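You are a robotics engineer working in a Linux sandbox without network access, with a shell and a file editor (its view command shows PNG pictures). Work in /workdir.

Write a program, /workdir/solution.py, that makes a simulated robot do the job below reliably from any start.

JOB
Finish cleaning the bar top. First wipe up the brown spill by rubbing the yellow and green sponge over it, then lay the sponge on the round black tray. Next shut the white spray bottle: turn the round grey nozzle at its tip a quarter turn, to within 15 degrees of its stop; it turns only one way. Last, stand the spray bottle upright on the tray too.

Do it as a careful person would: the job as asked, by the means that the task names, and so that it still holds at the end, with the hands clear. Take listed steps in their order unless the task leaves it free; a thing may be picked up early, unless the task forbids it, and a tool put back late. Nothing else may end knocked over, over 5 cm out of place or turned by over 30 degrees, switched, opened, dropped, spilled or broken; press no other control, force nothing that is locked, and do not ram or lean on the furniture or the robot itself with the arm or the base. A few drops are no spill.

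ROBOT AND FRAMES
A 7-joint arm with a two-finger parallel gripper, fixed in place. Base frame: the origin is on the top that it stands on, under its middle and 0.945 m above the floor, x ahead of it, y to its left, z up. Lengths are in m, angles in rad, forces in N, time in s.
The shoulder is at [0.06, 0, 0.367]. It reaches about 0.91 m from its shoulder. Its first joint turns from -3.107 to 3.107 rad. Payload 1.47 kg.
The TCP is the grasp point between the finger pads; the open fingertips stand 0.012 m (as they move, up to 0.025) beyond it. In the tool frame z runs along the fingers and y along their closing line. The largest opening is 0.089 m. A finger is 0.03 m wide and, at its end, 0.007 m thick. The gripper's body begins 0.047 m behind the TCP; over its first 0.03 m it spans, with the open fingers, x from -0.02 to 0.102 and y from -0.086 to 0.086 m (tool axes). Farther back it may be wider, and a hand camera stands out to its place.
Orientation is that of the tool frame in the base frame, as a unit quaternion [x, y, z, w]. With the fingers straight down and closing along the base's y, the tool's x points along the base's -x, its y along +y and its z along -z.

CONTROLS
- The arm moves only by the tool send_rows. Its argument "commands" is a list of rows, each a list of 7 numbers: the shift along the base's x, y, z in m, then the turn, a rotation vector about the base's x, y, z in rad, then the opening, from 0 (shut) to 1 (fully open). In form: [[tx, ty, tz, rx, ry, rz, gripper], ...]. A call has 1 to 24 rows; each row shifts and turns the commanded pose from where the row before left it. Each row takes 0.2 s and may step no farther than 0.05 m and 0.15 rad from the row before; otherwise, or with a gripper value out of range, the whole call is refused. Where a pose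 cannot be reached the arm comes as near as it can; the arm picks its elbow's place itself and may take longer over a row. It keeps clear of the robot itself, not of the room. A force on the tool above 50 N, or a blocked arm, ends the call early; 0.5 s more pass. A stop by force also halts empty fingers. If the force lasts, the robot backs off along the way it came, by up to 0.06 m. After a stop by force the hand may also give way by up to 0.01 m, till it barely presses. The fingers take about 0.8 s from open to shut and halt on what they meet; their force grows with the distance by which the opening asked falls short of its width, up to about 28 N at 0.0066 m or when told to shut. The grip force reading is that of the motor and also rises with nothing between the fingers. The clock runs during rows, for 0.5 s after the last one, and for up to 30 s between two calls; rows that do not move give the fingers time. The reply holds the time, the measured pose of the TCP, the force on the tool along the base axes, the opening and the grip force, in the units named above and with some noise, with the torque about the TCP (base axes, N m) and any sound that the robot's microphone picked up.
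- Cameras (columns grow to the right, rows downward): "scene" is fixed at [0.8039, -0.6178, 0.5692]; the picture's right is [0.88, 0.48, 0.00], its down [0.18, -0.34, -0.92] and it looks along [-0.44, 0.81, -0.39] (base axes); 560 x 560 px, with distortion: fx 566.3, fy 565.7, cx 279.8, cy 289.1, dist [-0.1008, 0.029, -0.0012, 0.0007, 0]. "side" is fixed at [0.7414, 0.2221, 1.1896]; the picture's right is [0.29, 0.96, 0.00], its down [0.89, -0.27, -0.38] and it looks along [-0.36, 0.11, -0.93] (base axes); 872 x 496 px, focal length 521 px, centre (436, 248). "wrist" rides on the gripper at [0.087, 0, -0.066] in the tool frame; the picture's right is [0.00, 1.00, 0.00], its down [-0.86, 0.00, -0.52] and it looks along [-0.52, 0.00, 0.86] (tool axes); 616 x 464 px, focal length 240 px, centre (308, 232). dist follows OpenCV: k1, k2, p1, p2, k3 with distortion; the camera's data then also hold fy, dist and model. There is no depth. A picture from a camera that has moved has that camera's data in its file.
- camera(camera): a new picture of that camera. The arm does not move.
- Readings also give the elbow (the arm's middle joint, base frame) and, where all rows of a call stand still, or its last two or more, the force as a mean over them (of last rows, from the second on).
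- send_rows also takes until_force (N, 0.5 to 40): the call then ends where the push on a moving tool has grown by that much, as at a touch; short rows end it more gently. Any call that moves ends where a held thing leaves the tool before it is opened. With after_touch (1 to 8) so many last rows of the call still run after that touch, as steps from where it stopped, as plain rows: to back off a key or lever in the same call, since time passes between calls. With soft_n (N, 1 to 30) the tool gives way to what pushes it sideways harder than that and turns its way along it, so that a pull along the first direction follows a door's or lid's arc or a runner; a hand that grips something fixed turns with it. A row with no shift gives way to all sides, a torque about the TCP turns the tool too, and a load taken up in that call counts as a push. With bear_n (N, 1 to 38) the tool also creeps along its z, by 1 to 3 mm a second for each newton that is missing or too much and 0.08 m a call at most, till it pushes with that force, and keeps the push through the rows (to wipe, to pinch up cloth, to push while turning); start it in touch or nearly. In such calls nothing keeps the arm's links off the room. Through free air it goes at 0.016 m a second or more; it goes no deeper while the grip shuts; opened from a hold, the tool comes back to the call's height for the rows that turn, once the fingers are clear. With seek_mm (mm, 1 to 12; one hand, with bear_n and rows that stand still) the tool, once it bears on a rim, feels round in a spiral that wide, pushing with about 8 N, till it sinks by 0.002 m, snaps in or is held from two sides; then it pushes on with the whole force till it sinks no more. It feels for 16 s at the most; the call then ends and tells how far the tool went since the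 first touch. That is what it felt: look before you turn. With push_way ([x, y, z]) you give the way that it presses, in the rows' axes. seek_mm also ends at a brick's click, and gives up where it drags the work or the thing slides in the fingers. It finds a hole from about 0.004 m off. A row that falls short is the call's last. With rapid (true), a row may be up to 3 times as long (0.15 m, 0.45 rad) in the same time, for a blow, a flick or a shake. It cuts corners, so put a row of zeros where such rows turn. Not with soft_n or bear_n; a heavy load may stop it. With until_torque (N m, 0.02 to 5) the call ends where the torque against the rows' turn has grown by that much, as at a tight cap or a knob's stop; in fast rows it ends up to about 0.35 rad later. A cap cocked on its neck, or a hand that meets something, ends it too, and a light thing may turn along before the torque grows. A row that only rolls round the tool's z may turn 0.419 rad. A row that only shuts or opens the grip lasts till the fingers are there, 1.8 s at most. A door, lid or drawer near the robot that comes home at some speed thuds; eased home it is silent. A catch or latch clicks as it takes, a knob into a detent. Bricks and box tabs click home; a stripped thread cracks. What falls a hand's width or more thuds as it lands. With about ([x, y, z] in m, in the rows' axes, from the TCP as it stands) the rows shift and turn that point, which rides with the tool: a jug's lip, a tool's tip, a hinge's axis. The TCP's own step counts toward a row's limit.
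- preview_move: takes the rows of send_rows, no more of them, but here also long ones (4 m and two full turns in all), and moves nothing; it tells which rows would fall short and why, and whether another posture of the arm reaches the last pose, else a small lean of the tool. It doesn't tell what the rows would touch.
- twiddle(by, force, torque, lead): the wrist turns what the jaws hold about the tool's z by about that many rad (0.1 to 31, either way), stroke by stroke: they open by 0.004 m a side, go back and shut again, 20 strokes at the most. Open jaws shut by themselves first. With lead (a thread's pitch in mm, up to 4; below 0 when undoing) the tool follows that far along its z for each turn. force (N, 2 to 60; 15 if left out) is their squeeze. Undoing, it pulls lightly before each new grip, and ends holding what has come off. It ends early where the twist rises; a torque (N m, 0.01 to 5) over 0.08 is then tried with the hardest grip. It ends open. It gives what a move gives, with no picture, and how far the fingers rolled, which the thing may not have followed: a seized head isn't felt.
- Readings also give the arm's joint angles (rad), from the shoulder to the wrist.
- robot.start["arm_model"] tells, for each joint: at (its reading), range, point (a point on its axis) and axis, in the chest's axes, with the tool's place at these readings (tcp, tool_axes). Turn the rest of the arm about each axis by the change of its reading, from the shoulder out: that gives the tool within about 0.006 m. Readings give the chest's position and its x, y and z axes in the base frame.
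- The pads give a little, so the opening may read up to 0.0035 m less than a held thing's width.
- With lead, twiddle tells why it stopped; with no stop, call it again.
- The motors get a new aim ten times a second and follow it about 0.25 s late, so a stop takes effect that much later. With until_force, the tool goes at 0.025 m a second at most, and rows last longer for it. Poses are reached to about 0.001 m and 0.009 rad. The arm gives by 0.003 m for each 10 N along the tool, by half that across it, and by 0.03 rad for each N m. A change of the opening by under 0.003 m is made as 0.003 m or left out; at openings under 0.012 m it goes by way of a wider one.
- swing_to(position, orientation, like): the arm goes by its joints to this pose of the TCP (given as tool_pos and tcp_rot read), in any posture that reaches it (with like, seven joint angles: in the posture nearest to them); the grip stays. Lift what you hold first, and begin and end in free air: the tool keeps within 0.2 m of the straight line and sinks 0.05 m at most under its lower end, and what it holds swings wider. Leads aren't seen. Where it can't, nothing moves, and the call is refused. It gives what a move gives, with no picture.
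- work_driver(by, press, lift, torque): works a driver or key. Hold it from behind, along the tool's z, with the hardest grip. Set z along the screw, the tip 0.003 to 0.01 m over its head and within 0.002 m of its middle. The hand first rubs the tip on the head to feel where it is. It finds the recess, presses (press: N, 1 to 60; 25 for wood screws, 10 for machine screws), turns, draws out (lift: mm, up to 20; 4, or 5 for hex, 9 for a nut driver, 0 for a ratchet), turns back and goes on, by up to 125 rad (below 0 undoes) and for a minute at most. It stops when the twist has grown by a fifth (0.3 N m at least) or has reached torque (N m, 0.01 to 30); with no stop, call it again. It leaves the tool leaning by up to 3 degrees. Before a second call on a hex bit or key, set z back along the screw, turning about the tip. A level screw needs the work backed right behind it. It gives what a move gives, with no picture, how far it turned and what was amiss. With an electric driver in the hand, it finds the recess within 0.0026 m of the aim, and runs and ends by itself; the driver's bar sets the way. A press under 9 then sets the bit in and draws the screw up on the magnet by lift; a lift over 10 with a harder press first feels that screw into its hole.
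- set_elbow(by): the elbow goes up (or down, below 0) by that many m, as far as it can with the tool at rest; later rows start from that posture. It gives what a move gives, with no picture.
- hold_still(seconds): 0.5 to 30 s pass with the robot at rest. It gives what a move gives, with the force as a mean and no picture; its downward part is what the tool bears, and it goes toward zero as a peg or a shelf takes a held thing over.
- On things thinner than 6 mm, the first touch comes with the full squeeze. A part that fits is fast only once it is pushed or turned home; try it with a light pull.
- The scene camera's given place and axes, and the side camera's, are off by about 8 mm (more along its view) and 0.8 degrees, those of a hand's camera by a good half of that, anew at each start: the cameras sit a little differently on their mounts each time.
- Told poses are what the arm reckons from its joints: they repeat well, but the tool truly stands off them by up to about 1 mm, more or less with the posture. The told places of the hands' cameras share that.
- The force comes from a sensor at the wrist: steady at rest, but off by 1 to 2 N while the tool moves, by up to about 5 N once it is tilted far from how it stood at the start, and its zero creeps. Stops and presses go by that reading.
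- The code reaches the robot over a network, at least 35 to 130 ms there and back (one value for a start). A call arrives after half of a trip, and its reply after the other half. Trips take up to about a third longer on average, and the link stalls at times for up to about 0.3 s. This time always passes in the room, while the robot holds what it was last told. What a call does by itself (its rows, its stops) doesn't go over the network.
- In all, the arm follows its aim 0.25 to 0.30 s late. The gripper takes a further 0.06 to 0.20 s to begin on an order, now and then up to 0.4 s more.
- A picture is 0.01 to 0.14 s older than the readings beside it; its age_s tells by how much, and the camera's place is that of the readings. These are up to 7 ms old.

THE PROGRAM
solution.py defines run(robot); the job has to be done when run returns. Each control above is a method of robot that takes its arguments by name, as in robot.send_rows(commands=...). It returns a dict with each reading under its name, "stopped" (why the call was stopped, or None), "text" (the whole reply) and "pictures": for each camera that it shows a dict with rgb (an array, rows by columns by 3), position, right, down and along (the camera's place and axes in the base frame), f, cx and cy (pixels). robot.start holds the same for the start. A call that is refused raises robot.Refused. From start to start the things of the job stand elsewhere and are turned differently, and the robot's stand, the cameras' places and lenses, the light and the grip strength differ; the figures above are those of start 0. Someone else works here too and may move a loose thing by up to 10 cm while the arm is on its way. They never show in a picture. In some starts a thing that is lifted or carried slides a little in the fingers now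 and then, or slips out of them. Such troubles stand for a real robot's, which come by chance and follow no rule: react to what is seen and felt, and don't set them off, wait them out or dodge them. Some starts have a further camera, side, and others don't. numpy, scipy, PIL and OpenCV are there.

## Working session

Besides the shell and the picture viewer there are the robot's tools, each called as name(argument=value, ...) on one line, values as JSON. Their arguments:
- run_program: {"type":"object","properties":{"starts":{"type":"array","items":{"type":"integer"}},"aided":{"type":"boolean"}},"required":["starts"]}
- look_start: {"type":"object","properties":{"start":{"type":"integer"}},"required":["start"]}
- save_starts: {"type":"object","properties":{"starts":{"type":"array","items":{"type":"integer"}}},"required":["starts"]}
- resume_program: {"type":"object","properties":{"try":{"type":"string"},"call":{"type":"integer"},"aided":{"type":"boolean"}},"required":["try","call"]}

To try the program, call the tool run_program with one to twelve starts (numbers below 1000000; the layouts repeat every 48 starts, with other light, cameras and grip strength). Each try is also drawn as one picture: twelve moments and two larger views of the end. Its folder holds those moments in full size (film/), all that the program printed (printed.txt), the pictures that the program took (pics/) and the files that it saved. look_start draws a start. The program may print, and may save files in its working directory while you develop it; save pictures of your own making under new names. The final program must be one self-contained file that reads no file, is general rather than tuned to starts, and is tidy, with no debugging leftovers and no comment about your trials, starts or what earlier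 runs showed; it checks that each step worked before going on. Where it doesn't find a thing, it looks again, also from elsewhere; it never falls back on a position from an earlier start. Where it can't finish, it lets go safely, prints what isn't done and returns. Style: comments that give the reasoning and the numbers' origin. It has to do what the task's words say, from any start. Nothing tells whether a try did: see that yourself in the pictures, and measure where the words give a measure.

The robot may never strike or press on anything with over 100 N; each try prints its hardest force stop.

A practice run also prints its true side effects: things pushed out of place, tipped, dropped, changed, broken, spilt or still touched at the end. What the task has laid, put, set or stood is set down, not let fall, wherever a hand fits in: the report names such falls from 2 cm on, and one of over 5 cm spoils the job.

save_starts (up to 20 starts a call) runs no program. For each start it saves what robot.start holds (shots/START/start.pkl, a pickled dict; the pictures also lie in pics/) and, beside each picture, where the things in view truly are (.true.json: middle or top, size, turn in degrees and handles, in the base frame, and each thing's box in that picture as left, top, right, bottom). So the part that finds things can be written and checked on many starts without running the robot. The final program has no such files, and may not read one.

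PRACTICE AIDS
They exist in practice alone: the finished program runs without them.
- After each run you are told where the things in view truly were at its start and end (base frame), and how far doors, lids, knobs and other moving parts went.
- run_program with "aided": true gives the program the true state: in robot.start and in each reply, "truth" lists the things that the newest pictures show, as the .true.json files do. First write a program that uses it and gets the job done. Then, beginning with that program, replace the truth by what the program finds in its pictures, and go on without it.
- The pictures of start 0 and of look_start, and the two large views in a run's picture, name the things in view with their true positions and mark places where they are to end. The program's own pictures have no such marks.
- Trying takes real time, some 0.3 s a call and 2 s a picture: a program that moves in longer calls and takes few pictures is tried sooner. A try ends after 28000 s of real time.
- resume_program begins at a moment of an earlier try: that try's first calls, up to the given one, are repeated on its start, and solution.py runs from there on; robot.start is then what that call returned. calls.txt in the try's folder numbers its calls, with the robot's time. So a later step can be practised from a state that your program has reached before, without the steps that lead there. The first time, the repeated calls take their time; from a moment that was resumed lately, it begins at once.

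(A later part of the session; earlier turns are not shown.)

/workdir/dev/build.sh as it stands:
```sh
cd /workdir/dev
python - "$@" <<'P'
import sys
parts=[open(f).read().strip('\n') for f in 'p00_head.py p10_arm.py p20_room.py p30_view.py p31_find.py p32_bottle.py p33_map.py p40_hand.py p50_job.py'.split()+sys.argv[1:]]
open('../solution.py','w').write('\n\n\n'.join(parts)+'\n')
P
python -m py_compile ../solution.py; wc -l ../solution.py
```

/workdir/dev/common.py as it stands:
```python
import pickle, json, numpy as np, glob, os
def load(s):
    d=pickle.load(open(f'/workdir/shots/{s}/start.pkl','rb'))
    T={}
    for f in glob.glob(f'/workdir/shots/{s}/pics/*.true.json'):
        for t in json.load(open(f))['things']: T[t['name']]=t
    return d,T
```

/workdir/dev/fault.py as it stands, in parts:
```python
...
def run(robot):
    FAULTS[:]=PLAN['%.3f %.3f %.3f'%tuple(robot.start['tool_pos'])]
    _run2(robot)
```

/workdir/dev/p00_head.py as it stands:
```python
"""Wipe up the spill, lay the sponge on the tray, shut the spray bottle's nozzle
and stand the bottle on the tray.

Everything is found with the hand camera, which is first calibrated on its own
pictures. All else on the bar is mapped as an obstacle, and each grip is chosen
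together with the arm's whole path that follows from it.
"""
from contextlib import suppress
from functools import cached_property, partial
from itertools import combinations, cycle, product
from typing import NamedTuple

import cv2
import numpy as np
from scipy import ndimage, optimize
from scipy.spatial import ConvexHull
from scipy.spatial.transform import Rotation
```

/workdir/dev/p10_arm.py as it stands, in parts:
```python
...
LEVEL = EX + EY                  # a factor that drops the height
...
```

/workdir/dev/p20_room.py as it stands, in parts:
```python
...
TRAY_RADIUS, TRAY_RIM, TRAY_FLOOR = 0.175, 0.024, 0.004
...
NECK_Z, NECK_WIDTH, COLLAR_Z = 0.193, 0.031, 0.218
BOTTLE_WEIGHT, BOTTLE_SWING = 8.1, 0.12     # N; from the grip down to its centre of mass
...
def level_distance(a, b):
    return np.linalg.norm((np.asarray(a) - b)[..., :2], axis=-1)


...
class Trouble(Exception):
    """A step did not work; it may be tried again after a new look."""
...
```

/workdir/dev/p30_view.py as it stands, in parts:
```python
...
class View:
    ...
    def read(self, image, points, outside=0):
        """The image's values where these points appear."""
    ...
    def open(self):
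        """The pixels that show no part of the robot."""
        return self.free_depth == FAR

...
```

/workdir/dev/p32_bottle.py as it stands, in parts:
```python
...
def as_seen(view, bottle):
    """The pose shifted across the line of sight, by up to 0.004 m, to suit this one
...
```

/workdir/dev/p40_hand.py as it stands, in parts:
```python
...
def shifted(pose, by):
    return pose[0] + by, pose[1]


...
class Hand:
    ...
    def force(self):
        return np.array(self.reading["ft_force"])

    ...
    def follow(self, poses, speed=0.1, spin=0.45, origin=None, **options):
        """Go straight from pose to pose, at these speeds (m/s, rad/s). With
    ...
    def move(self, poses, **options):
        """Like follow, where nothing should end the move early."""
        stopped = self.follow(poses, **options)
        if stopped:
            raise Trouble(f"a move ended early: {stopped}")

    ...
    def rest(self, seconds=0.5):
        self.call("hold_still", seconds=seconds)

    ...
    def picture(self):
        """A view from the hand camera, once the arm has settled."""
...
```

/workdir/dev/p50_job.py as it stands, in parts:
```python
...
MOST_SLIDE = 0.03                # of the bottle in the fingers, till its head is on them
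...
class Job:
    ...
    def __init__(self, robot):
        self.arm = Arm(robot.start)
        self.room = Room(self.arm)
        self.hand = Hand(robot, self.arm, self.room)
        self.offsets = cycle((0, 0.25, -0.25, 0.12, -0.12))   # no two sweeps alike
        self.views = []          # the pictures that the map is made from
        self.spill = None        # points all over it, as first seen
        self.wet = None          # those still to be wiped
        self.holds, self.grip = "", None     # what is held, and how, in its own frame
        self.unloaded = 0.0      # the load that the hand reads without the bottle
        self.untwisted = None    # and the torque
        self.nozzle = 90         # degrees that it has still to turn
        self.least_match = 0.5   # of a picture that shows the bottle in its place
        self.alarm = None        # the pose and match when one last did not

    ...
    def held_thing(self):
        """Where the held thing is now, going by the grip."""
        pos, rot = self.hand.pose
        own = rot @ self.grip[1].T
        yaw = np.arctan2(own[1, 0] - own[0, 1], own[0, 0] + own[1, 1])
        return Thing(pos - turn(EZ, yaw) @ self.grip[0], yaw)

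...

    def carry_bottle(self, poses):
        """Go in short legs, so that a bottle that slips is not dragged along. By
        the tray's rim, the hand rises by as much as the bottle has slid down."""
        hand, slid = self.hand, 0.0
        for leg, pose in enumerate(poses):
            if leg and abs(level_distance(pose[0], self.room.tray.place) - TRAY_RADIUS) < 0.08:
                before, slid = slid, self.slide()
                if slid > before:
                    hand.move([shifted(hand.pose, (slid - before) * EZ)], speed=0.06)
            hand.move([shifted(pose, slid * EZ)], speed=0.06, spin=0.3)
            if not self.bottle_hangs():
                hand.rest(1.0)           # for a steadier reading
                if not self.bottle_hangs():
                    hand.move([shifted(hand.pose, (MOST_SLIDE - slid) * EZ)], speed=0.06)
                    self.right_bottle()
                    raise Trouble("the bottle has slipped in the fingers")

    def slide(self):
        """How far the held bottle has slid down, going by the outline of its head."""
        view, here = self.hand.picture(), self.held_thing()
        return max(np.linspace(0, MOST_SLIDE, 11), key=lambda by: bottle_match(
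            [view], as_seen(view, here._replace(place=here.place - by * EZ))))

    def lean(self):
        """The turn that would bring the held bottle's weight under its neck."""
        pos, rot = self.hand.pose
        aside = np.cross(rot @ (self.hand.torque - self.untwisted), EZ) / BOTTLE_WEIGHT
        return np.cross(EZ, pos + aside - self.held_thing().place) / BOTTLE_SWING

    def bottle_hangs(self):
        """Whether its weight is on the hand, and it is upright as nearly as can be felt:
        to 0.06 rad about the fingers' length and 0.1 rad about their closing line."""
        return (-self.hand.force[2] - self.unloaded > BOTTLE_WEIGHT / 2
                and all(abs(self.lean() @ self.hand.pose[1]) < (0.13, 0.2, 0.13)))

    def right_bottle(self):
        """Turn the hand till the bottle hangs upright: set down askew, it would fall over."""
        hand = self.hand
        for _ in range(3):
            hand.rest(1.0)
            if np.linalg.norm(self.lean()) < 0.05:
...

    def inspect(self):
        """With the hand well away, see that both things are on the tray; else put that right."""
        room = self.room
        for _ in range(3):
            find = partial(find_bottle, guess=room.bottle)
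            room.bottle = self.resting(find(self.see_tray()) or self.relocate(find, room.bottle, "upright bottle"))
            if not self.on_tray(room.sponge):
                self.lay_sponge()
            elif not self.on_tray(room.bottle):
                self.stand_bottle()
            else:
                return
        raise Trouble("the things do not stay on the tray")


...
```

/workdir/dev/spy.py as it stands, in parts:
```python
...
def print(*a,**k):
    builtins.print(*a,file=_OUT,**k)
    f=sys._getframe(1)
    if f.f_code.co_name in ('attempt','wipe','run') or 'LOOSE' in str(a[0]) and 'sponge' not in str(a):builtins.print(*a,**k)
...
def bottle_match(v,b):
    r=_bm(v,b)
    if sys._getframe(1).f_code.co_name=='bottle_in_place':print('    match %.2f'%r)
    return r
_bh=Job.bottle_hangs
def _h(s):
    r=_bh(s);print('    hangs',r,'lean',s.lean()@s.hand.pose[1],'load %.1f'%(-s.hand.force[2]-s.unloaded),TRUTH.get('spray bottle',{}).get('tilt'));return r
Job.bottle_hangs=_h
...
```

```bash
cd /workdir/runs; python - <<'E'
import glob,re
out=[]
for f in sorted(glob.glob('/workdir/runs/0[12]*/spy.txt')):
    t=open(f).read()
    if 'FAULT' in t:continue
    g=[float(m) for m in re.findall(r'carry_bottle<stand_bottle<attempt send_rows .*? gap (\S+)',t)]
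    if not g:g=[float(m) for m in re.findall(r'lower<let_go<stand_bottle send_rows .*? gap (\S+)',t)]
    w=[float(m) for m in re.findall(r'hangs \w+ lean .*? load (\S+)',t)]
    if g:out.append((min(g),max(g),f.split('/')[3],w and (min(w),max(w))))
print(len(out));print(sorted(out)[:4]);print(sorted(out,key=lambda o:-o[1])[:8]);print([o[3] for o in out if o[3]])
E
```

```text
40
[(0.0304, 0.0304, '015_start202', []), (0.0304, 0.0312, '024_start238', (7.9, 9.6)), (0.0307, 0.0307, '015_start203', []), (0.0307, 0.0307, '017_start221', [])]
[(0.0325, 0.0325, '019_start227', []), (0.0324, 0.0324, '016_start211', []), (0.032, 0.032, '014_start113', []), (0.032, 0.032, '015_start205', []), (0.032, 0.032, '017_start213', []), (0.032, 0.032, '023_start232', (7.6, 8.7)), (0.0319, 0.0319, '015_start208', []), (0.0311, 0.0318, '024_start239', (7.2, 7.9))]
[(7.9, 8.6), (7.9, 8.7), (7.1, 7.9), (5.2, 8.5), (7.6, 8.7), (7.8, 8.1), (7.9, 8.1), (7.6, 8.1), (7.7, 8.6), (7.6, 8.2), (7.9, 9.6), (7.2, 7.9)]
```

```bash
cd /workdir/runs; grep -n "stand_bottle\|hangs\|leave_neck\|let_go" 023_start231/spy.txt | grep -v "PIC\|study\|see_tray\|swing_to\|lay_sponge\|slide<" | cut -c1-170; for f in 02[34]*/spy.txt; do grep hangs $f | awk '{printf "%s ", $(NF-1)}'; echo; done
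```

```text
142:    plan stand_bottle 1848 (583, 0.055, array([-1.785, -1.283,  2.582,  1.118,  0.101,  2.397,  2.68 ])) 4.5s
143:132 stand_bottle<attempt send_rows t 224.8 [0.193, 0.2197, 0.3544] F [0.3, 0.1, 0.0] M [0.01, 0.04, -0.03] gap 0.058 0.1   
148:137 stand_bottle<attempt send_rows t 233.4 [0.2688, 0.2847, 0.179] F [-0.1, 0.2, 0.0] M [-0.07, -0.07, 0.19] gap 0.058 0.1   
149:138 bottle_in_place<stand_bottle<attempt hold_still t 234.6 [0.2688, 0.2847, 0.179] F [0.0, 0.4, 0.0] M [-0.08, -0.07, 0.19] gap 0.058 0.1   
152:140 stand_bottle<attempt hold_still t 236.4 [0.2688, 0.2847, 0.179] F [0.0, 0.2, -0.1] M [-0.09, -0.06, 0.17] gap 0.058 0.1   
153:141 stand_bottle<attempt send_rows t 238.8 [0.2373, 0.223, 0.1795] F [0.0, -0.5, 0.0] M [-0.08, -0.07, 0.13] gap 0.058 0.2   
154:142 stand_bottle<attempt send_rows t 239.7 [0.2372, 0.2229, 0.1813] F [0.0, 0.2, 0.1] M [-0.06, -0.08, 0.17] gap 0.058 0.2   
155:143 stand_bottle<attempt send_rows t 240.9 [0.2372, 0.2229, 0.1813] F [0.0, 0.1, 0.0] M [-0.08, -0.07, 0.16] gap 0.0459 0.1   
156:144 stand_bottle<attempt send_rows t 241.9 [0.2379, 0.2221, 0.1888] F [-0.1, 0.0, 0.1] M [-0.06, -0.08, 0.17] gap 0.0459 0.0   
157:145 stand_bottle<attempt send_rows t 243.1 [0.238, 0.2221, 0.1889] F [0.2, 0.1, -0.2] M [-0.09, -0.06, 0.14] gap 0.0389 0.0   
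158:146 stand_bottle<attempt send_rows t 244.7 [0.2381, 0.2221, 0.1888] F [0.5, -0.1, 0.1] M [-0.04, -0.04, 0.16] gap 0.0333 27.8   
159:147 carry_bottle<stand_bottle<attempt send_rows t 246.1 [0.2374, 0.2225, 0.2348] F [0.0, 0.0, -7.8] M [0.01, -0.13, 0.16] gap 0.0311 27.8   
160:    hangs True lean [ 0.    -0.033  0.018] load 7.7 None
161:148 carry_bottle<stand_bottle<attempt send_rows t 247.5 [0.2815, 0.2385, 0.2347] F [-0.1, 0.1, -7.7] M [0.03, -0.13, 0.16] gap 0.0311 27.2   
162:    hangs True lean [ 0.    -0.042  0.016] load 7.6 None
163:149 carry_bottle<stand_bottle<attempt send_rows t 248.9 [0.3257, 0.2521, 0.2348] F [-0.1, -0.2, -8.0] M [0.01, -0.12, 0.16] gap 0.0311 27.6   
164:    hangs True lean [-0.    -0.01   0.018] load 7.9 None
165:150 carry_bottle<stand_bottle<attempt send_rows t 250.4 [0.3688, 0.26, 0.2348] F [0.1, 0.2, -7.7] M [0.05, -0.11, 0.13] gap 0.0311 27.9   
166:    hangs True lean [-0.    -0.037  0.003] load 7.6 None
170:153 carry_bottle<stand_bottle<attempt send_rows t 253.2 [0.41, 0.2571, 0.2351] F [-0.2, 0.0, -5.3] M [0.04, -0.09, 0.14] gap 0.0308 28.4   
171:    hangs True lean [-0.    -0.016 -0.01 ] load 5.2 None
175:156 carry_bottle<stand_bottle<attempt send_rows t 256.1 [0.4503, 0.2477, 0.2342] F [0.0, 0.0, -8.1] M [0.01, -0.09, 0.12] gap 0.0308 27.9   
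176:    hangs True lean [-0.     0.024 -0.005] load 8.0 None
180:159 carry_bottle<stand_bottle<attempt send_rows t 258.9 [0.4907, 0.2287, 0.2355] F [0.1, -0.9, -8.6] M [-0.06, -0.13, 0.16] gap 0.0308 28.0   
181:    hangs True lean [0.    0.105 0.033] load 8.5 None
185:162 carry_bottle<stand_bottle<attempt send_rows t 261.8 [0.5284, 0.2035, 0.2343] F [0.2, 0.3, -8.0] M [0.04, -0.09, 0.09] gap 0.0308 27.8   
186:    hangs True lean [0.    0.008 0.001] load 7.9 None
187:163 carry_bottle<stand_bottle<attempt send_rows t 263.2 [0.566, 0.1771, 0.2355] F [0.1, 0.1, -7.9] M [0.02, -0.08, 0.07] gap 0.0308 27.7   
188:    hangs True lean [ 0.     0.035 -0.012] load 7.8 None
189:164 lower<let_go<stand_bottle hold_still t 264.8 [0.5659, 0.1767, 0.2352] F [0.2, -0.1, -8.0] M [0.02, -0.08, 0.05] gap 0.0308 27.7   
190:165 lower<let_go<stand_bottle send_rows t 269.3 [0.5661, 0.1767, 0.197] F [1.2, 0.5, -3.1] M [0.08, -0.08, 0.02] gap 0.0308 27.9  stopped in row 19: the force on the 
191:166 lower<let_go<stand_bottle hold_still t 270.9 [0.5661, 0.1766, 0.197] F [1.2, 0.2, -3.9] M [0.04, -0.09, 0.01] gap 0.0308 28.1   
192:167 leave_neck<let_go<stand_bottle send_rows t 272.6 [0.5661, 0.1767, 0.1971] F [0.2, -0.1, -0.1] M [-0.05, -0.09, 0.07] gap 0.0392 0.0   
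193:168 leave_neck<let_go<stand_bottle hold_still t 273.7 [0.5661, 0.1766, 0.197] F [0.2, -0.2, -0.1] M [-0.06, -0.1, 0.07] gap 0.0392 0.1   
196:170 leave_neck<let_go<stand_bottle send_rows t 274.9 [0.5664, 0.1767, 0.1928] F [0.2, 0.4, -0.1] M [-0.05, -0.09, 0.06] gap 0.0392 0.0   
197:171 leave_neck<let_go<stand_bottle send_rows t 276.1 [0.5666, 0.1766, 0.1916] F [0.0, 0.0, 0.0] M [-0.04, -0.09, 0.09] gap 0.0459 0.0   
198:172 leave_neck<let_go<stand_bottle hold_still t 277.2 [0.5666, 0.1766, 0.1916] F [0.2, 0.0, 0.0] M [-0.04, -0.09, 0.06] gap 0.0459 0.0   
201:174 leave_neck<let_go<stand_bottle send_rows t 278.4 [0.5659, 0.1764, 0.1866] F [0.3, 0.1, 0.1] M [-0.04, -0.09, 0.05] gap 0.0459 0.0   
202:175 leave_neck<let_go<stand_bottle send_rows t 279.7 [0.566, 0.1762, 0.1866] F [0.3, 0.1, -0.1] M [-0.06, -0.1, 0.04] gap 0.058 0.0   
203:176 leave_neck<let_go<stand_bottle hold_still t 280.8 [0.566, 0.1762, 0.1866] F [0.3, 0.1, 0.1] M [-0.04, -0.09, 0.04] gap 0.058 0.1   
206:178 leave_neck<let_go<stand_bottle send_rows t 281.8 [0.5657, 0.1769, 0.1828] F [0.1, 0.1, 0.0] M [-0.03, -0.09, 0.05] gap 0.058 0.1   
207:179 leave_neck<let_go<stand_bottle send_rows t 282.7 [0.5657, 0.1766, 0.1827] F [0.2, 0.4, -0.1] M [-0.04, -0.1, 0.04] gap 0.058 0.0   
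208:180 leave_neck<let_go<stand_bottle send_rows t 284.5 [0.5594, 0.2063, 0.1829] F [0.1, 0.1, -0.2] M [-0.06, -0.1, 0.07] gap 0.058 0.0   
209:181 leave_neck<let_go<stand_bottle hold_still t 286.1 [0.5594, 0.2063, 0.1831] F [0.3, 0.1, -0.2] M [-0.07, -0.1, 0.04] gap 0.058 0.0   
210:182 let_go<stand_bottle<attempt send_rows t 287.5 [0.5504, 0.2439, 0.1824] F [0.5, -0.1, 0.0] M [-0.04, -0.09, 0.02] gap 0.058 0.0   
8.0 7.9 8.3 8.1 8.6 8.4 8.2 8.6 8.5 
8.3 8.3 8.7 8.7 8.1 8.0 8.4 8.0 7.9 
7.7 7.7 7.4 7.9 7.1 7.8 7.8 7.8 7.8 
7.7 7.6 7.9 7.6 5.2 8.0 8.5 7.9 7.8 
8.2 7.6 8.7 8.0 7.9 7.9 7.6 8.0 7.8 
8.1 8.0 7.9 8.0 7.8 7.8 7.9 7.8 7.9 
8.1 8.0 8.1 8.1 8.1 8.1 8.0 7.9 8.0 
8.1 7.8 7.7 7.6 7.9 8.1 7.8 7.9 7.8 
8.1 8.3 8.5 8.1 7.7 8.6 8.1 7.8 8.2 
8.2 7.7 7.9 7.9 7.8 8.0 7.6 7.6 7.8 
8.5 8.5 8.2 8.8 9.0 8.4 9.6 9.5 8.7 8.0 8.3 8.6 8.1 7.9 8.0 8.1 8.2 
7.9 7.9 7.6 7.8 7.5 7.4 7.8 7.3 7.4 7.3 7.4 7.4 7.3 7.3 7.2 
```

```bash
cd /workdir/dev; cp p50_job.py p50_bak24.py; python - <<'E'
s=open('p50_job.py').read()
a=s.index('    def carry_bottle(self, poses):');b=s.index('    def inspect(self):')
s=s[:a]+'''    def carry_bottle(self, poses):
        """Go in short legs, so that a bottle that slips is not dragged along. By
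        the tray's rim, the hand rises by as much as the bottle has slid down."""
        hand, slid = self.hand, 0.0
        for leg, pose in enumerate(poses):
            if leg and abs(level_distance(pose[0], self.room.tray.place) - TRAY_RADIUS) < 0.08:
                before, slid = slid, self.slide()
                if slid > before:
                    hand.move([shifted(hand.pose, (slid - before) * EZ)], speed=0.06)
            hand.move([shifted(pose, slid * EZ)], speed=0.06, spin=0.3)
            if not self.bottle_hangs():
                hand.rest(1.0)           # for a steadier reading
                if not self.bottle_hangs():
                    hand.move([shifted(hand.pose, (MOST_SLIDE - slid) * EZ)], speed=0.06)
                    self.right_bottle()
                    raise Trouble("the bottle has slipped in the fingers")
            # The sensor's error wanders with the posture, so it is taken anew at each leg.
            self.untwisted = self.twist()

    def bottle_hangs(self):
        """Whether its weight is on the hand, and the fingers are still on its neck:
        on the collar, or with the bottle askew, they stand 0.004 m wider."""
        return (-self.hand.force[2] - self.unloaded > BOTTLE_WEIGHT / 2
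                and self.hand.gap < NECK_WIDTH + 0.003)

    def slide(self):
        """How far the held bottle has slid down, going by the outline of its head."""
        view, here = self.hand.picture(), self.held_thing()
        return max(np.linspace(0, MOST_SLIDE, 11), key=lambda by: bottle_match(
            [view], as_seen(view, here._replace(place=here.place - by * EZ))))

    def twist(self):
        """The torque on the tool, less that of the bottle if it hung straight."""
        pos, rot = self.hand.pose
        return self.hand.torque - np.cross(self.held_thing().place - pos, -BOTTLE_WEIGHT * EZ) @ rot

    def right_bottle(self):
        """Turn the hand till the bottle's weight is under its neck: set down askew,
        it would fall over. Under 0.05 rad, a lean cannot be told from the reading's noise."""
        hand = self.hand
        for _ in range(3):
            hand.rest(1.0)
            lean = hand.pose[1] @ (self.twist() - self.untwisted) * LEVEL / (BOTTLE_WEIGHT * BOTTLE_SWING)
            if np.linalg.norm(lean) < 0.05:
                break
            righting = Rotation.from_rotvec(np.clip(lean, -0.2, 0.2)).as_matrix()
            hand.follow([(hand.pose[0], righting @ hand.pose[1])], spin=0.15)

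'''+s[b:]
s=s.replace('''        self.untwisted = None    # and the torque
''','''        self.untwisted = None    # the twist that it reads with the bottle hanging straight
''')
open('p50_job.py','w').write(s)
s=open('spy.py').read()
s=s.replace("s.lean()@s.hand.pose[1]","(s.twist()-s.untwisted)/(BOTTLE_WEIGHT*BOTTLE_SWING)")
open('spy.py','w').write(s)
E
python - <<'E'
# the new lean equals the old one for the same zero
import numpy as np
from scipy.spatial.transform import Rotation as R
EZ=np.array([0,0,1.]);L=np.array([1,1,0.]);r=np.random.rand;rot=R.random().as_matrix();T,U,pos,pl=r(3),r(3),r(3),r(3)
aside=np.cross(rot@(T-U),EZ)/8.1;print(np.cross(EZ,pos+aside-pl)/.12, rot@(T-np.cross(pl-pos,-8.1*EZ)@rot-U)*L/(8.1*.12))
E
sh build.sh spy.py; sed -n 345,510p p50_job.py
```

```text
[ 3.27470888  4.9680843  -0.        ] [ 3.27470888  4.9680843  -0.        ]
2157 ../solution.py
        paths, costs, grips = [], [], []
        for turned in SPONGE_TURNS:
            errand = self.errand(sponge.yaw + turned)
            places = [sponge] + carry_places(sponge, errand[0]) + errand
            for grip, cost in sponge_grips():
                path = [holding(place, grip) for place in places]
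                paths.append([shifted(path[0], 0.065 * EZ)] + path)
                costs.append(cost + 0.003 * abs(turned))
                grips.append(grip)
        stages = [Stage(MAX_GAP, touch="bar")] * 2 + [Stage(SPONGE_GRIP, touch="bar")] * (len(places) - 1)
        plan = self.plan(paths, stages, costs)
        return plan and grips[plan.index], plan

    def take_sponge(self):
        """Get the sponge into the fingers, first drawing it out to where they fit."""
        room = self.room
        for _ in range(15):
            if room.sponge.rest in ("side", "end"):
                self.topple_sponge()
                continue
            grip, plan = self.plan_pickup(room.sponge)
            clearance = plan.clearance if plan else 0
            if clearance < 0.03 and self.drag_sponge(self.roomier_place(clearance)):
                continue
            if plan is None:
                raise Trouble("the sponge is out of reach")
            if self.pick_up(grip, plan.posture):
                return
        raise Trouble("the sponge could not be picked up")

    def pick_up(self, grip, posture):
        hand = self.hand
        hand.grip(MAX_GAP)
        hand.travel(posture)
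        if not self.see_sponge():
            return False
        pose = holding(self.room.sponge, grip)
        hand.move([shifted(pose, 0.04 * EZ)])
        if not hand.follow([pose], speed=0.025, until_force=6):
            hand.grip(SPONGE_GRIP)
            if self.has_sponge():
                self.holds, self.grip = "sponge", grip
                hand.follow([shifted(pose, CARRY * EZ)], speed=0.06)
                if self.has_sponge():
                    return True
            self.holds = ""
            hand.grip(MAX_GAP)
        hand.move([shifted(pose, 0.065 * EZ)])
        self.see_sponge()
        return False

    def has_sponge(self):
        """Empty fingers at this opening read no force."""
        return self.hand.squeeze > 2.5 and self.hand.gap > SPONGE_GRIP - 0.004

    def check_sponge(self):
        if not self.has_sponge():
            raise Trouble("the sponge slipped out")

    def roomier_place(self, clearance):
        """The nearest place on the way to the spill (or to the tray's middle, if it is
        in there) where the sponge can be gripped with room to spare; else the best."""
        sponge, tray, best = self.room.sponge, self.room.tray.place, None
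        aim = tray if level_distance(sponge.place, tray) < TRAY_RADIUS else self.spill.mean(0)
        way = unit((aim - sponge.place) * LEVEL)
        for distance in np.arange(0.03, level_distance(aim, sponge.place), 0.025):
            there = sponge._replace(place=sponge.place + distance * way)
            dry = box_distance(there.to_own(self.wet), -SPONGE / 2, SPONGE / 2).min(initial=1)
            if clearance > 0.045 or dry < (0.003 if clearance else -0.01):
                break
            _, plan = self.plan_pickup(there)
            if plan and plan.clearance > clearance + 0.004:
                best, clearance = there.place, plan.clearance
        return best

    def drag_sponge(self, goal):
        """Draw the sponge towards a place under two fingertips: the hand reaches
        farther that way, and fits into tighter corners. False if it cannot."""
        if goal is None:
            return False
        place = self.room.sponge.place
        way, distance = unit(goal - place), np.linalg.norm(goal - place)
        # Pressed behind its middle it slides; pressed ahead of it, it slowly rolls
        # over, so that is done only for want of reach, and for a short way.
        return any(self.press_and_draw(place + ahead * way + SPONGE[2] * EZ, way * min(most, distance + 0.006))
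                   for ahead, most in ((-0.008, 1), (-0.008, 0.06), (-0.001, 0.04), (0.007, 0.025), (0.014, 0.018)))

    def topple_sponge(self):
        """Roll a sponge that stands on a narrow side back onto a broad one."""
        sponge = self.room.sponge
        height, across = sponge_size(sponge.rest)[2], heading(sponge.yaw + np.pi / 2)
        inward = np.sign(across @ (self.room.tray.place - sponge.place)) * across
        if not any(self.press_and_draw(sponge.place + 0.008 * way + height * EZ, height * way)
                   for way in (inward, -inward)):
            raise Trouble("the sponge stands on its side, out of reach")

    def press_and_draw(self, point, stroke):
        """Press on the sponge at this point and draw along; False if out of reach."""
        hand, room, paths, costs = self.hand, self.room, [], []
        outward = np.arctan2(*(point - self.arm.shoulder)[1::-1])
        for side, lean, flip in product(np.radians([0, 15, -15, 35, -35, 90, -90, 135, -135, 180]),
                                        np.radians([12, 25, 35, 43, 50, 58]), (1, -1)):
            rot = tool_frame(np.sin(lean) * heading(outward + side) - np.cos(lean) * EZ,
                             flip * heading(outward + side + np.pi / 2))
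            pose = (point - 0.005 * EZ - lowest_corner(rot, PRESS_GAP), rot)
            drawn = [shifted(pose, share * stroke) for share in np.linspace(0, 1, 6)]
            paths.append([shifted(drawn[0], 0.05 * EZ)] + drawn + [shifted(drawn[-1], 0.05 * EZ)])
            costs.append(0.01 * lean + 0.01 * (rot[2, 0] < 0))    # the camera sees more from above
        plan = self.plan(paths, [Stage(PRESS_GAP, touch="bar")] * 8, costs)
        if plan is None:
            return False
        hand.grip(PRESS_GAP)
        hand.travel(plan.posture)
        before = room.sponge
        if self.see_sponge():
            pressed = shifted(paths[plan.index][1], room.sponge.place - before.place)
            hand.move([shifted(pressed, 0.017 * EZ)])
            hand.follow([shifted(pressed, -0.004 * EZ)], speed=0.02, until_force=3)
            hand.follow([shifted(hand.pose, stroke)], speed=0.05, bear_n=4, push_way=[0, 0, -1])
            hand.move([shifted(hand.pose, 0.05 * EZ)])
            room.sponge = room.sponge._replace(place=room.sponge.place + stroke)
            self.see_sponge()
        return True

    def sponge_stage(self, touch=""):
        centres = (SPONGE_BALLS[:, :3] - self.grip[0]) @ self.grip[1]
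        return Stage(SPONGE_GRIP, np.column_stack([centres, SPONGE_BALLS[:, 3]]), touch)

    def carry_sponge(self, errands, costs):
        """Carry the sponge low over the bar to above the start of the best
        of these errands (lists of places); gives that start."""
        hand, here, last = self.hand, self.held_thing(), CARRY_POSES - 1
        paths = [[holding(place, self.grip) for place in carry_places(here, errand[0]) + errand]
                 for errand in errands]
        stages = [self.sponge_stage("bar")] * len(paths[0])
        plan = self.plan(paths, stages, costs, from_here=True)
        if plan and plan.clearance > TIGHT:
            hand.move(paths[plan.index][:CARRY_POSES])
        else:
            # The arm needs another posture or a way round.
            plan = self.plan([path[last:] for path in paths], stages[last:], costs)
            if plan is None:
                raise Trouble("no way to carry the sponge")
            hand.travel(plan.posture, self.sponge_stage())
        self.check_sponge()
        return errands[plan.index][0]

    def wipe(self):
        """Rub over the spill, there and back, till no brown is left."""
        hand = self.hand
        if not self.holds:
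            self.take_sponge()
        for _ in range(3):
            yaw = self.held_thing().yaw
            start = self.carry_sponge([self.errand(yaw + turned) for turned in SPONGE_TURNS],
                                      0.003 * abs(SPONGE_TURNS))
            track = [holding(place, self.grip) for place in wipe_track(self.wet, start.yaw)]
            hand.move([shifted(track[0], 0.02 * EZ)])
            hand.follow([shifted(track[0], -0.004 * EZ)], speed=0.02, until_force=3)
            self.check_sponge()
            # 6 N keeps the whole underside on the bar and the fingertips off it.
            hand.follow(track[1:] + track[-2::-1], speed=0.06, origin=track[0],
                        bear_n=6, push_way=[0, 0, -1])
            self.check_sponge()
            hand.move([shifted(hand.pose, CARRY * EZ)], speed=0.06)
            left, share_seen = spill_remains(self.look_past_sponge(), self.spill)
```

```bash
cd /workdir/dev; python - <<'E'
s=open('p50_job.py').read()
s=s.replace('''            hand.move([shifted(pose, slid * EZ)], speed=0.06, spin=0.3)
            if not self.bottle_hangs():
                hand.rest(1.0)           # for a steadier reading
                if not self.bottle_hangs():
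''','''            gap = hand.gap
            hand.move([shifted(pose, slid * EZ)], speed=0.06, spin=0.3)
            if not self.bottle_hangs(gap):
                hand.rest(1.0)           # for a steadier reading
                if not self.bottle_hangs(gap):
''')
s=s.replace('''    def bottle_hangs(self):
        """Whether its weight is on the hand, and the fingers are still on its neck:
        on the collar, or with the bottle askew, they stand 0.004 m wider."""
        return (-self.hand.force[2] - self.unloaded > BOTTLE_WEIGHT / 2
                and self.hand.gap < NECK_WIDTH + 0.003)
''','''    def bottle_hangs(self, gap):
        """Whether its weight is on the hand, and the fingers are no wider than they
        were: on the collar, or with the bottle askew, they gain about 0.004 m."""
        return -self.hand.force[2] - self.unloaded > BOTTLE_WEIGHT / 2 and self.hand.gap < gap + 0.002
''')
open('p50_job.py','w').write(s)
s=open('spy.py').read()
s=s.replace("def _h(s):\n    r=_bh(s);","def _h(s,g):\n    r=_bh(s,g);")
open('spy.py','w').write(s)
E
ls ../shots | tr '\n' ' '; echo; python mkfault.py "{1002:[('loose',7,0.036)],1013:[('loose',4,0.036)],1011:[('slide',3,0.02)],1003:[('loose',8,0.038)]}" && sh build.sh spy.py fault.py
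```

```text
0 1 10 1000 1001 1002 1003 1004 1005 1006 1007 1008 1009 1010 1011 1012 1013 1014 1015 1016 1017 1018 1019 11 12 13 14 15 16 17 18 19 2 20 21 22 23 24 25 26 27 28 29 3 30 31 32 33 34 35 36 37 38 39 4 40 41 42 43 44 45 46 47 48 49 5 50 51 52 53 54 55 56 57 58 59 6 7 8 9 
2221 ../solution.py
```

```bash
cd /workdir/dev; sed -i "s/FAULTS\[:\]=PLAN\['%.3f %.3f %.3f'%tuple(robot.start\['tool_pos'\])\]/FAULTS[:]=PLAN.get('%.3f %.3f %.3f'%tuple(robot.start['tool_pos']),[])/" fault.py; tail -4 fault.py; sh build.sh spy.py fault.py
```

```text
_run2=run
def run(robot):
    FAULTS[:]=PLAN.get('%.3f %.3f %.3f'%tuple(robot.start['tool_pos']),[])
    _run2(robot)
2221 ../solution.py
```

run_program(starts=[1002,1003,1011,1013,238,239], aided=true)

```text
start 1002: the program ran to its end; ended at 405 s after 272 calls; force stops 0; side effects: none; picture: runs/025_start1002/film.png
truly, at the start (base frame, m): sponge middle [0.631, 0.615, 0.016]; round tray middle [0.636, 0.212, 0.012], turned -135.0 degrees; spray bottle nozzle middle [0.186, 0.327, 0.259], turned to 90.0 degrees (shut 0.0, open 90.0); spray bottle middle [0.234, 0.34, 0.135], turned 16.0 degrees; spray bottle trigger middle [0.198, 0.33, 0.225], turned to -0.0 degrees (shut 0.0, open 20.0)
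truly, at the end (base frame, m): sponge middle [0.66, 0.28, 0.02]; round tray middle [0.636, 0.212, 0.012], turned -135.0 degrees; spray bottle nozzle middle [0.519, 0.161, 0.263], turned to 0.0 degrees (shut 0.0, open 90.0); spray bottle middle [0.567, 0.172, 0.139], turned 13.0 degrees; spray bottle trigger middle [0.531, 0.164, 0.229], turned to -0.0 degrees (shut 0.0, open 20.0); ice cube middle [0.786, -0.01, 0.221], turned -128.0 degrees; ice cube middle [0.773, 0.001, 0.194], turned -141.0 degrees; ice cube middle [0.796, 0.02, 0.194], turned -137.0 degrees; twist-off cap middle [0.912, 0.368, 0.226], turned -105.0 degrees; sugar-rimmed glass middle [0.79, 0.004, 0.113], turned -135.0 degrees; plain tall glass middle [0.484, -0.039, 0.113], turned -135.0 degrees; scored flap middle [0.786, 0.363, 0.095], turned to 0.0 degrees (shut 0.0, open 80.0); ring pull middle [0.795, 0.383, 0.097], turned to -0.0 degrees (shut 0.0, open 85.0); pour spout middle [1.031, 0.267, 0.301], turned -111.0 degrees
truly, parts that move: spray bottle nozzle turns from 0 (shut) to 90 (open) degrees: 90 at the start, 0 to 90 on the way, 0 at the end; spray bottle trigger turns from 0 (shut) to 20 (open) degrees: -0 at the start, -0 to -0 on the way, -0 at the end; ring pull turns from 0 (shut) to 85 (open) degrees: -0 at the start, -0 to -0 on the way, -0 at the end; scored flap turns from 0 (shut) to 80 (open) degrees: 0 at the start, 0 to 0 on the way, 0 at the end
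FAULT ('loose', 7, 0.036)
stand_bottle: the bottle has slipped in the fingers
The spill is wiped up, the nozzle is shut, and sponge and bottle are on the tray.
END rss 510 peak 553

start 1003: the program ran to its end; ended at 403 s after 277 calls; force stops 0; side effects: none; picture: runs/025_start1003/film.png
truly, at the start (base frame, m): sponge middle [0.574, 0.618, 0.016]; round tray middle [0.636, 0.212, 0.012], turned -135.0 degrees; spray bottle nozzle middle [0.196, 0.274, 0.259], turned to 90.0 degrees (shut 0.0, open 90.0); spray bottle middle [0.197, 0.225, 0.135], turned -89.0 degrees; spray bottle trigger middle [0.197, 0.262, 0.225], turned to -0.0 degrees (shut 0.0, open 20.0)
truly, at the end (base frame, m): sponge middle [0.707, 0.204, 0.02]; round tray middle [0.636, 0.212, 0.012], turned -135.0 degrees; spray bottle nozzle middle [0.518, 0.153, 0.263], turned to 0.3 degrees (shut 0.0, open 90.0); spray bottle middle [0.564, 0.168, 0.139], turned 19.0 degrees; spray bottle trigger middle [0.53, 0.157, 0.229], turned to -0.0 degrees (shut 0.0, open 20.0); ice cube middle [0.786, -0.01, 0.221], turned -128.0 degrees; ice cube middle [0.796, 0.02, 0.194], turned -137.0 degrees; twist-off cap middle [0.912, 0.368, 0.226], turned -105.0 degrees; sugar-rimmed glass middle [0.79, 0.004, 0.113], turned -135.0 degrees; scored flap middle [0.786, 0.363, 0.095], turned to 0.0 degrees (shut 0.0, open 80.0); plain tall glass middle [0.484, -0.039, 0.113], turned -135.0 degrees; ring pull middle [0.795, 0.383, 0.097], turned to -0.0 degrees (shut 0.0, open 85.0); pour spout middle [1.031, 0.267, 0.301], turned -111.0 degrees
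truly, parts that move: spray bottle nozzle turns from 0 (shut) to 90 (open) degrees: 90 at the start, 0.3 to 90 on the way, 0.3 at the end; spray bottle trigger turns from 0 (shut) to 20 (open) degrees: -0 at the start, -0 to -0 on the way, -0 at the end; ring pull turns from 0 (shut) to 85 (open) degrees: -0 at the start, -0 to -0 on the way, -0 at the end; scored flap turns from 0 (shut) to 80 (open) degrees: 0 at the start, 0 to 0 on the way, 0 at the end; top bar drawer unit drawer slides from 0 (shut) to 475 (open) mm: 0 at the start, 0 to 0 on the way, 0 at the end
FAULT ('loose', 8, 0.038)
stand_bottle: the bottle has slipped in the fingers
      TRUTH LOOSE spray bottle [0.531, 0.214, 0.14] -> [0.535, 0.204, 0.139] 0
The spill is wiped up, the nozzle is shut, and sponge and bottle are on the tray.
END rss 510 peak 556

start 1011: the program ran to its end; ended at 321 s after 210 calls; force stops 0; side effects: none; picture: runs/025_start1011/film.png
truly, at the start (base frame, m): sponge middle [0.807, 0.02, 0.016]; round tray middle [0.5, -0.3, 0.012], turned -180.0 degrees; spray bottle nozzle middle [0.317, 0.109, 0.259], turned to 90.0 degrees (shut 0.0, open 90.0); spray bottle middle [0.346, 0.069, 0.135], turned -54.0 degrees; spray bottle trigger middle [0.324, 0.099, 0.225], turned to -0.0 degrees (shut 0.0, open 20.0)
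truly, at the end (base frame, m): sponge middle [0.526, -0.368, 0.02]; round tray middle [0.5, -0.3, 0.012], turned -180.0 degrees; spray bottle nozzle middle [0.395, -0.218, 0.263], turned to 0.1 degrees (shut 0.0, open 90.0); spray bottle middle [0.425, -0.257, 0.139], turned -52.0 degrees; spray bottle trigger middle [0.403, -0.228, 0.229], turned to -0.0 degrees (shut 0.0, open 20.0); ice cube middle [0.449, -0.563, 0.221], turned -173.0 degrees; ice cube middle [0.447, -0.546, 0.194], turned 174.0 degrees; ice cube middle [0.476, -0.549, 0.194], turned 178.0 degrees; ice cube middle [0.457, -0.576, 0.195], turned 174.0 degrees
truly, parts that move: spray bottle nozzle turns from 0 (shut) to 90 (open) degrees: 90 at the start, 0 to 90 on the way, 0.1 at the end; spray bottle trigger turns from 0 (shut) to 20 (open) degrees: -0 at the start, -0 to -0 on the way, -0 at the end; ring pull turns from 0 (shut) to 85 (open) degrees: -0 at the start, -0 to -0 on the way, -0 at the end; scored flap turns from 0 (shut) to 80 (open) degrees: 0 at the start, 0 to 0 on the way, 0 at the end; second bar drawer unit drawer slides from 0 (shut) to 475 (open) mm: 0 at the start, 0 to 0 on the way, 0 at the end
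stand_bottle: the arm does not take the planned posture
FAULT ('slide', 3, 0.02)
The spill is wiped up, the nozzle is shut, and sponge and bottle are on the tray.
END rss 507 peak 538

start 1013: the program ran to its end; ended at 703 s after 472 calls; force stops 0; side effects: spray tipped; spray on the floor; picture: runs/025_start1013/film.png
truly, at the start (base frame, m): sponge middle [0.274, 0.052, 0.016]; round tray middle [0.6, 0.3, 0.012], turned 0.0 degrees; spray bottle nozzle middle [0.824, -0.084, 0.259], turned to 90.0 degrees (shut 0.0, open 90.0); spray bottle middle [0.812, -0.036, 0.135], turned 104.0 degrees; twist-off cap middle [0.295, 0.385, 0.226], turned 30.0 degrees; ring pull middle [0.367, 0.292, 0.097], turned to -0.0 degrees (shut 0.0, open 85.0); scored flap middle [0.388, 0.3, 0.095], turned to 0.0 degrees (shut 0.0, open 80.0); lemon-lime soda can middle [0.375, 0.295, 0.05], turned 20.0 degrees; pour spout middle [0.282, 0.54, 0.301], turned 24.0 degrees
truly, at the end (base frame, m): sponge middle [0.56, 0.363, 0.02]; round tray middle [0.6, 0.3, 0.012], turned 0.0 degrees; spray bottle nozzle middle [1.222, -0.139, -0.921], turned to 0.0 degrees (shut 0.0, open 90.0); spray bottle middle [1.092, -0.107, -0.918], turned -126.0 degrees; pour spout middle [0.282, 0.54, 0.301], turned 24.0 degrees; twist-off cap middle [0.295, 0.385, 0.226], turned 30.0 degrees; pour spout middle [0.18, 0.49, 0.307], turned 24.0 degrees; ice cube middle [0.651, 0.563, 0.221], turned 7.0 degrees; ice cube middle [0.624, 0.549, 0.194], turned -2.0 degrees; ice cube middle [0.653, 0.546, 0.194], turned -6.0 degrees; ice cube middle [0.643, 0.576, 0.195], turned -6.0 degrees; peach chunk middle [0.646, 0.529, 0.169], turned 15.0 degrees; peach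 slice middle [0.646, 0.585, 0.168], turned 3.0 degrees; ice cube middle [0.629, 0.573, 0.148], turned 32.0 degrees
truly, parts that move: spray bottle nozzle turns from 0 (shut) to 90 (open) degrees: 90 at the start, 0 to 90 on the way, 0 at the end; ring pull turns from 0 (shut) to 85 (open) degrees: -0 at the start, -0 to -0 on the way, -0 at the end; scored flap turns from 0 (shut) to 80 (open) degrees: 0 at the start, 0 to 0 on the way, 0 at the end; spray bottle trigger turns from 0 (shut) to 20 (open) degrees: -0 at the start, -0 to -0 on the way, -0 at the end; top bar drawer unit drawer slides from 0 (shut) to 475 (open) mm: 0 at the start, 0 to 0 on the way, 0 at the end; second bar drawer unit drawer slides from 0 (shut) to 475 (open) mm: 0 at the start, 0 to 0 on the way, 0 at the end
      TRUTH LOOSE spray bottle [0.812, -0.037, 0.135] -> [1.092, -0.107, -0.918] 91
stand_bottle: the bottle is not where it was
stand_bottle: the bottle is not to be seen
stand_bottle: the bottle is not to be seen
stand_bottle: the bottle is not to be seen
stand_bottle: the bottle is not to be seen
Not done: standing the bottle on the tray; making sure that sponge and bottle are on the tray
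END rss 532 peak 597

start 238: the program ran to its end; ended at 317 s after 207 calls; force stops 0; side effects: none; picture: runs/025_start238/film.png
truly, at the start (base frame, m): sponge middle [0.562, 0.528, 0.016]; round tray middle [0.636, 0.212, 0.012], turned -135.0 degrees; spray bottle nozzle middle [0.214, 0.15, 0.259], turned to 90.0 degrees (shut 0.0, open 90.0); spray bottle middle [0.263, 0.153, 0.135], turned 3.0 degrees; spray bottle trigger middle [0.227, 0.151, 0.225], turned to -0.0 degrees (shut 0.0, open 20.0)
truly, at the end (base frame, m): sponge middle [0.71, 0.225, 0.02]; round tray middle [0.636, 0.212, 0.012], turned -135.0 degrees; spray bottle nozzle middle [0.541, 0.165, 0.263], turned to 0.0 degrees (shut 0.0, open 90.0); spray bottle middle [0.58, 0.194, 0.139], turned 36.0 degrees; spray bottle trigger middle [0.551, 0.173, 0.229], turned to -0.0 degrees (shut 0.0, open 20.0); ice cube middle [0.786, -0.01, 0.221], turned -128.0 degrees; ice cube middle [0.773, 0.001, 0.194], turned -141.0 degrees; ice cube middle [0.796, 0.02, 0.194], turned -137.0 degrees; twist-off cap middle [0.912, 0.368, 0.226], turned -105.0 degrees; sugar-rimmed glass middle [0.79, 0.004, 0.113], turned -135.0 degrees; scored flap middle [0.786, 0.363, 0.095], turned to 0.0 degrees (shut 0.0, open 80.0); plain tall glass middle [0.484, -0.039, 0.113], turned -135.0 degrees; ring pull middle [0.795, 0.383, 0.097], turned to -0.0 degrees (shut 0.0, open 85.0); pour spout middle [1.031, 0.267, 0.301], turned -111.0 degrees
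truly, parts that move: spray bottle nozzle turns from 0 (shut) to 90 (open) degrees: 90 at the start, 0 to 90 on the way, 0 at the end; spray bottle trigger turns from 0 (shut) to 20 (open) degrees: -0 at the start, -0 to -0 on the way, -0 at the end; top bar drawer unit drawer slides from 0 (shut) to 475 (open) mm: 0 at the start, 0 to 0 on the way, 0 at the end; ring pull turns from 0 (shut) to 85 (open) degrees: -0 at the start, -0 to -0 on the way, -0 at the end; scored flap turns from 0 (shut) to 80 (open) degrees: 0 at the start, 0 to 0 on the way, 0 at the end
The spill is wiped up, the nozzle is shut, and sponge and bottle are on the tray.
END rss 454 peak 483

start 239: the program ran to its end; ended at 372 s after 242 calls; force stops 0; side effects: none; picture: runs/025_start239/film.png
truly, at the start (base frame, m): sponge middle [0.544, 0.622, 0.016]; round tray middle [0.636, 0.212, 0.012], turned -135.0 degrees; spray bottle nozzle middle [0.213, 0.373, 0.259], turned to 90.0 degrees (shut 0.0, open 90.0); spray bottle middle [0.261, 0.363, 0.135], turned -11.0 degrees; spray bottle trigger middle [0.225, 0.37, 0.225], turned to -0.0 degrees (shut 0.0, open 20.0)
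truly, at the end (base frame, m): sponge middle [0.703, 0.184, 0.02]; round tray middle [0.636, 0.212, 0.012], turned -135.0 degrees; spray bottle nozzle middle [0.559, 0.282, 0.263], turned to 0.0 degrees (shut 0.0, open 90.0); spray bottle middle [0.559, 0.233, 0.139], turned -90.0 degrees; spray bottle trigger middle [0.559, 0.27, 0.229], turned to -0.0 degrees (shut 0.0, open 20.0); ice cube middle [0.786, -0.01, 0.221], turned -128.0 degrees; ice cube middle [0.773, 0.001, 0.194], turned -141.0 degrees; ice cube middle [0.796, 0.02, 0.194], turned -137.0 degrees; plain tall glass middle [0.484, -0.039, 0.113], turned -135.0 degrees; sugar-rimmed glass middle [0.79, 0.004, 0.113], turned -135.0 degrees; ice cube middle [0.44, -0.166, 0.07], turned -102.0 degrees; coaster middle [0.403, 0.113, 0.003], turned -127.0 degrees; ice cube middle [0.464, -0.194, 0.067], turned -141.0 degrees
truly, parts that move: spray bottle nozzle turns from 0 (shut) to 90 (open) degrees: 90 at the start, -0 to 90 on the way, 0 at the end; spray bottle trigger turns from 0 (shut) to 20 (open) degrees: -0 at the start, -0 to -0 on the way, -0 at the end; ring pull turns from 0 (shut) to 85 (open) degrees: -0 at the start, -0 to -0 on the way, -0 at the end; scored flap turns from 0 (shut) to 80 (open) degrees: 0 at the start, 0 to 0 on the way, 0 at the end
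stand_bottle: swing_to was refused: it found no way there; nothing moved
      TRUTH LOOSE spray bottle [0.572, 0.235, 0.141] -> [0.559, 0.233, 0.139] 0
The spill is wiped up, the nozzle is shut, and sponge and bottle are on the tray.
END rss 498 peak 536
```

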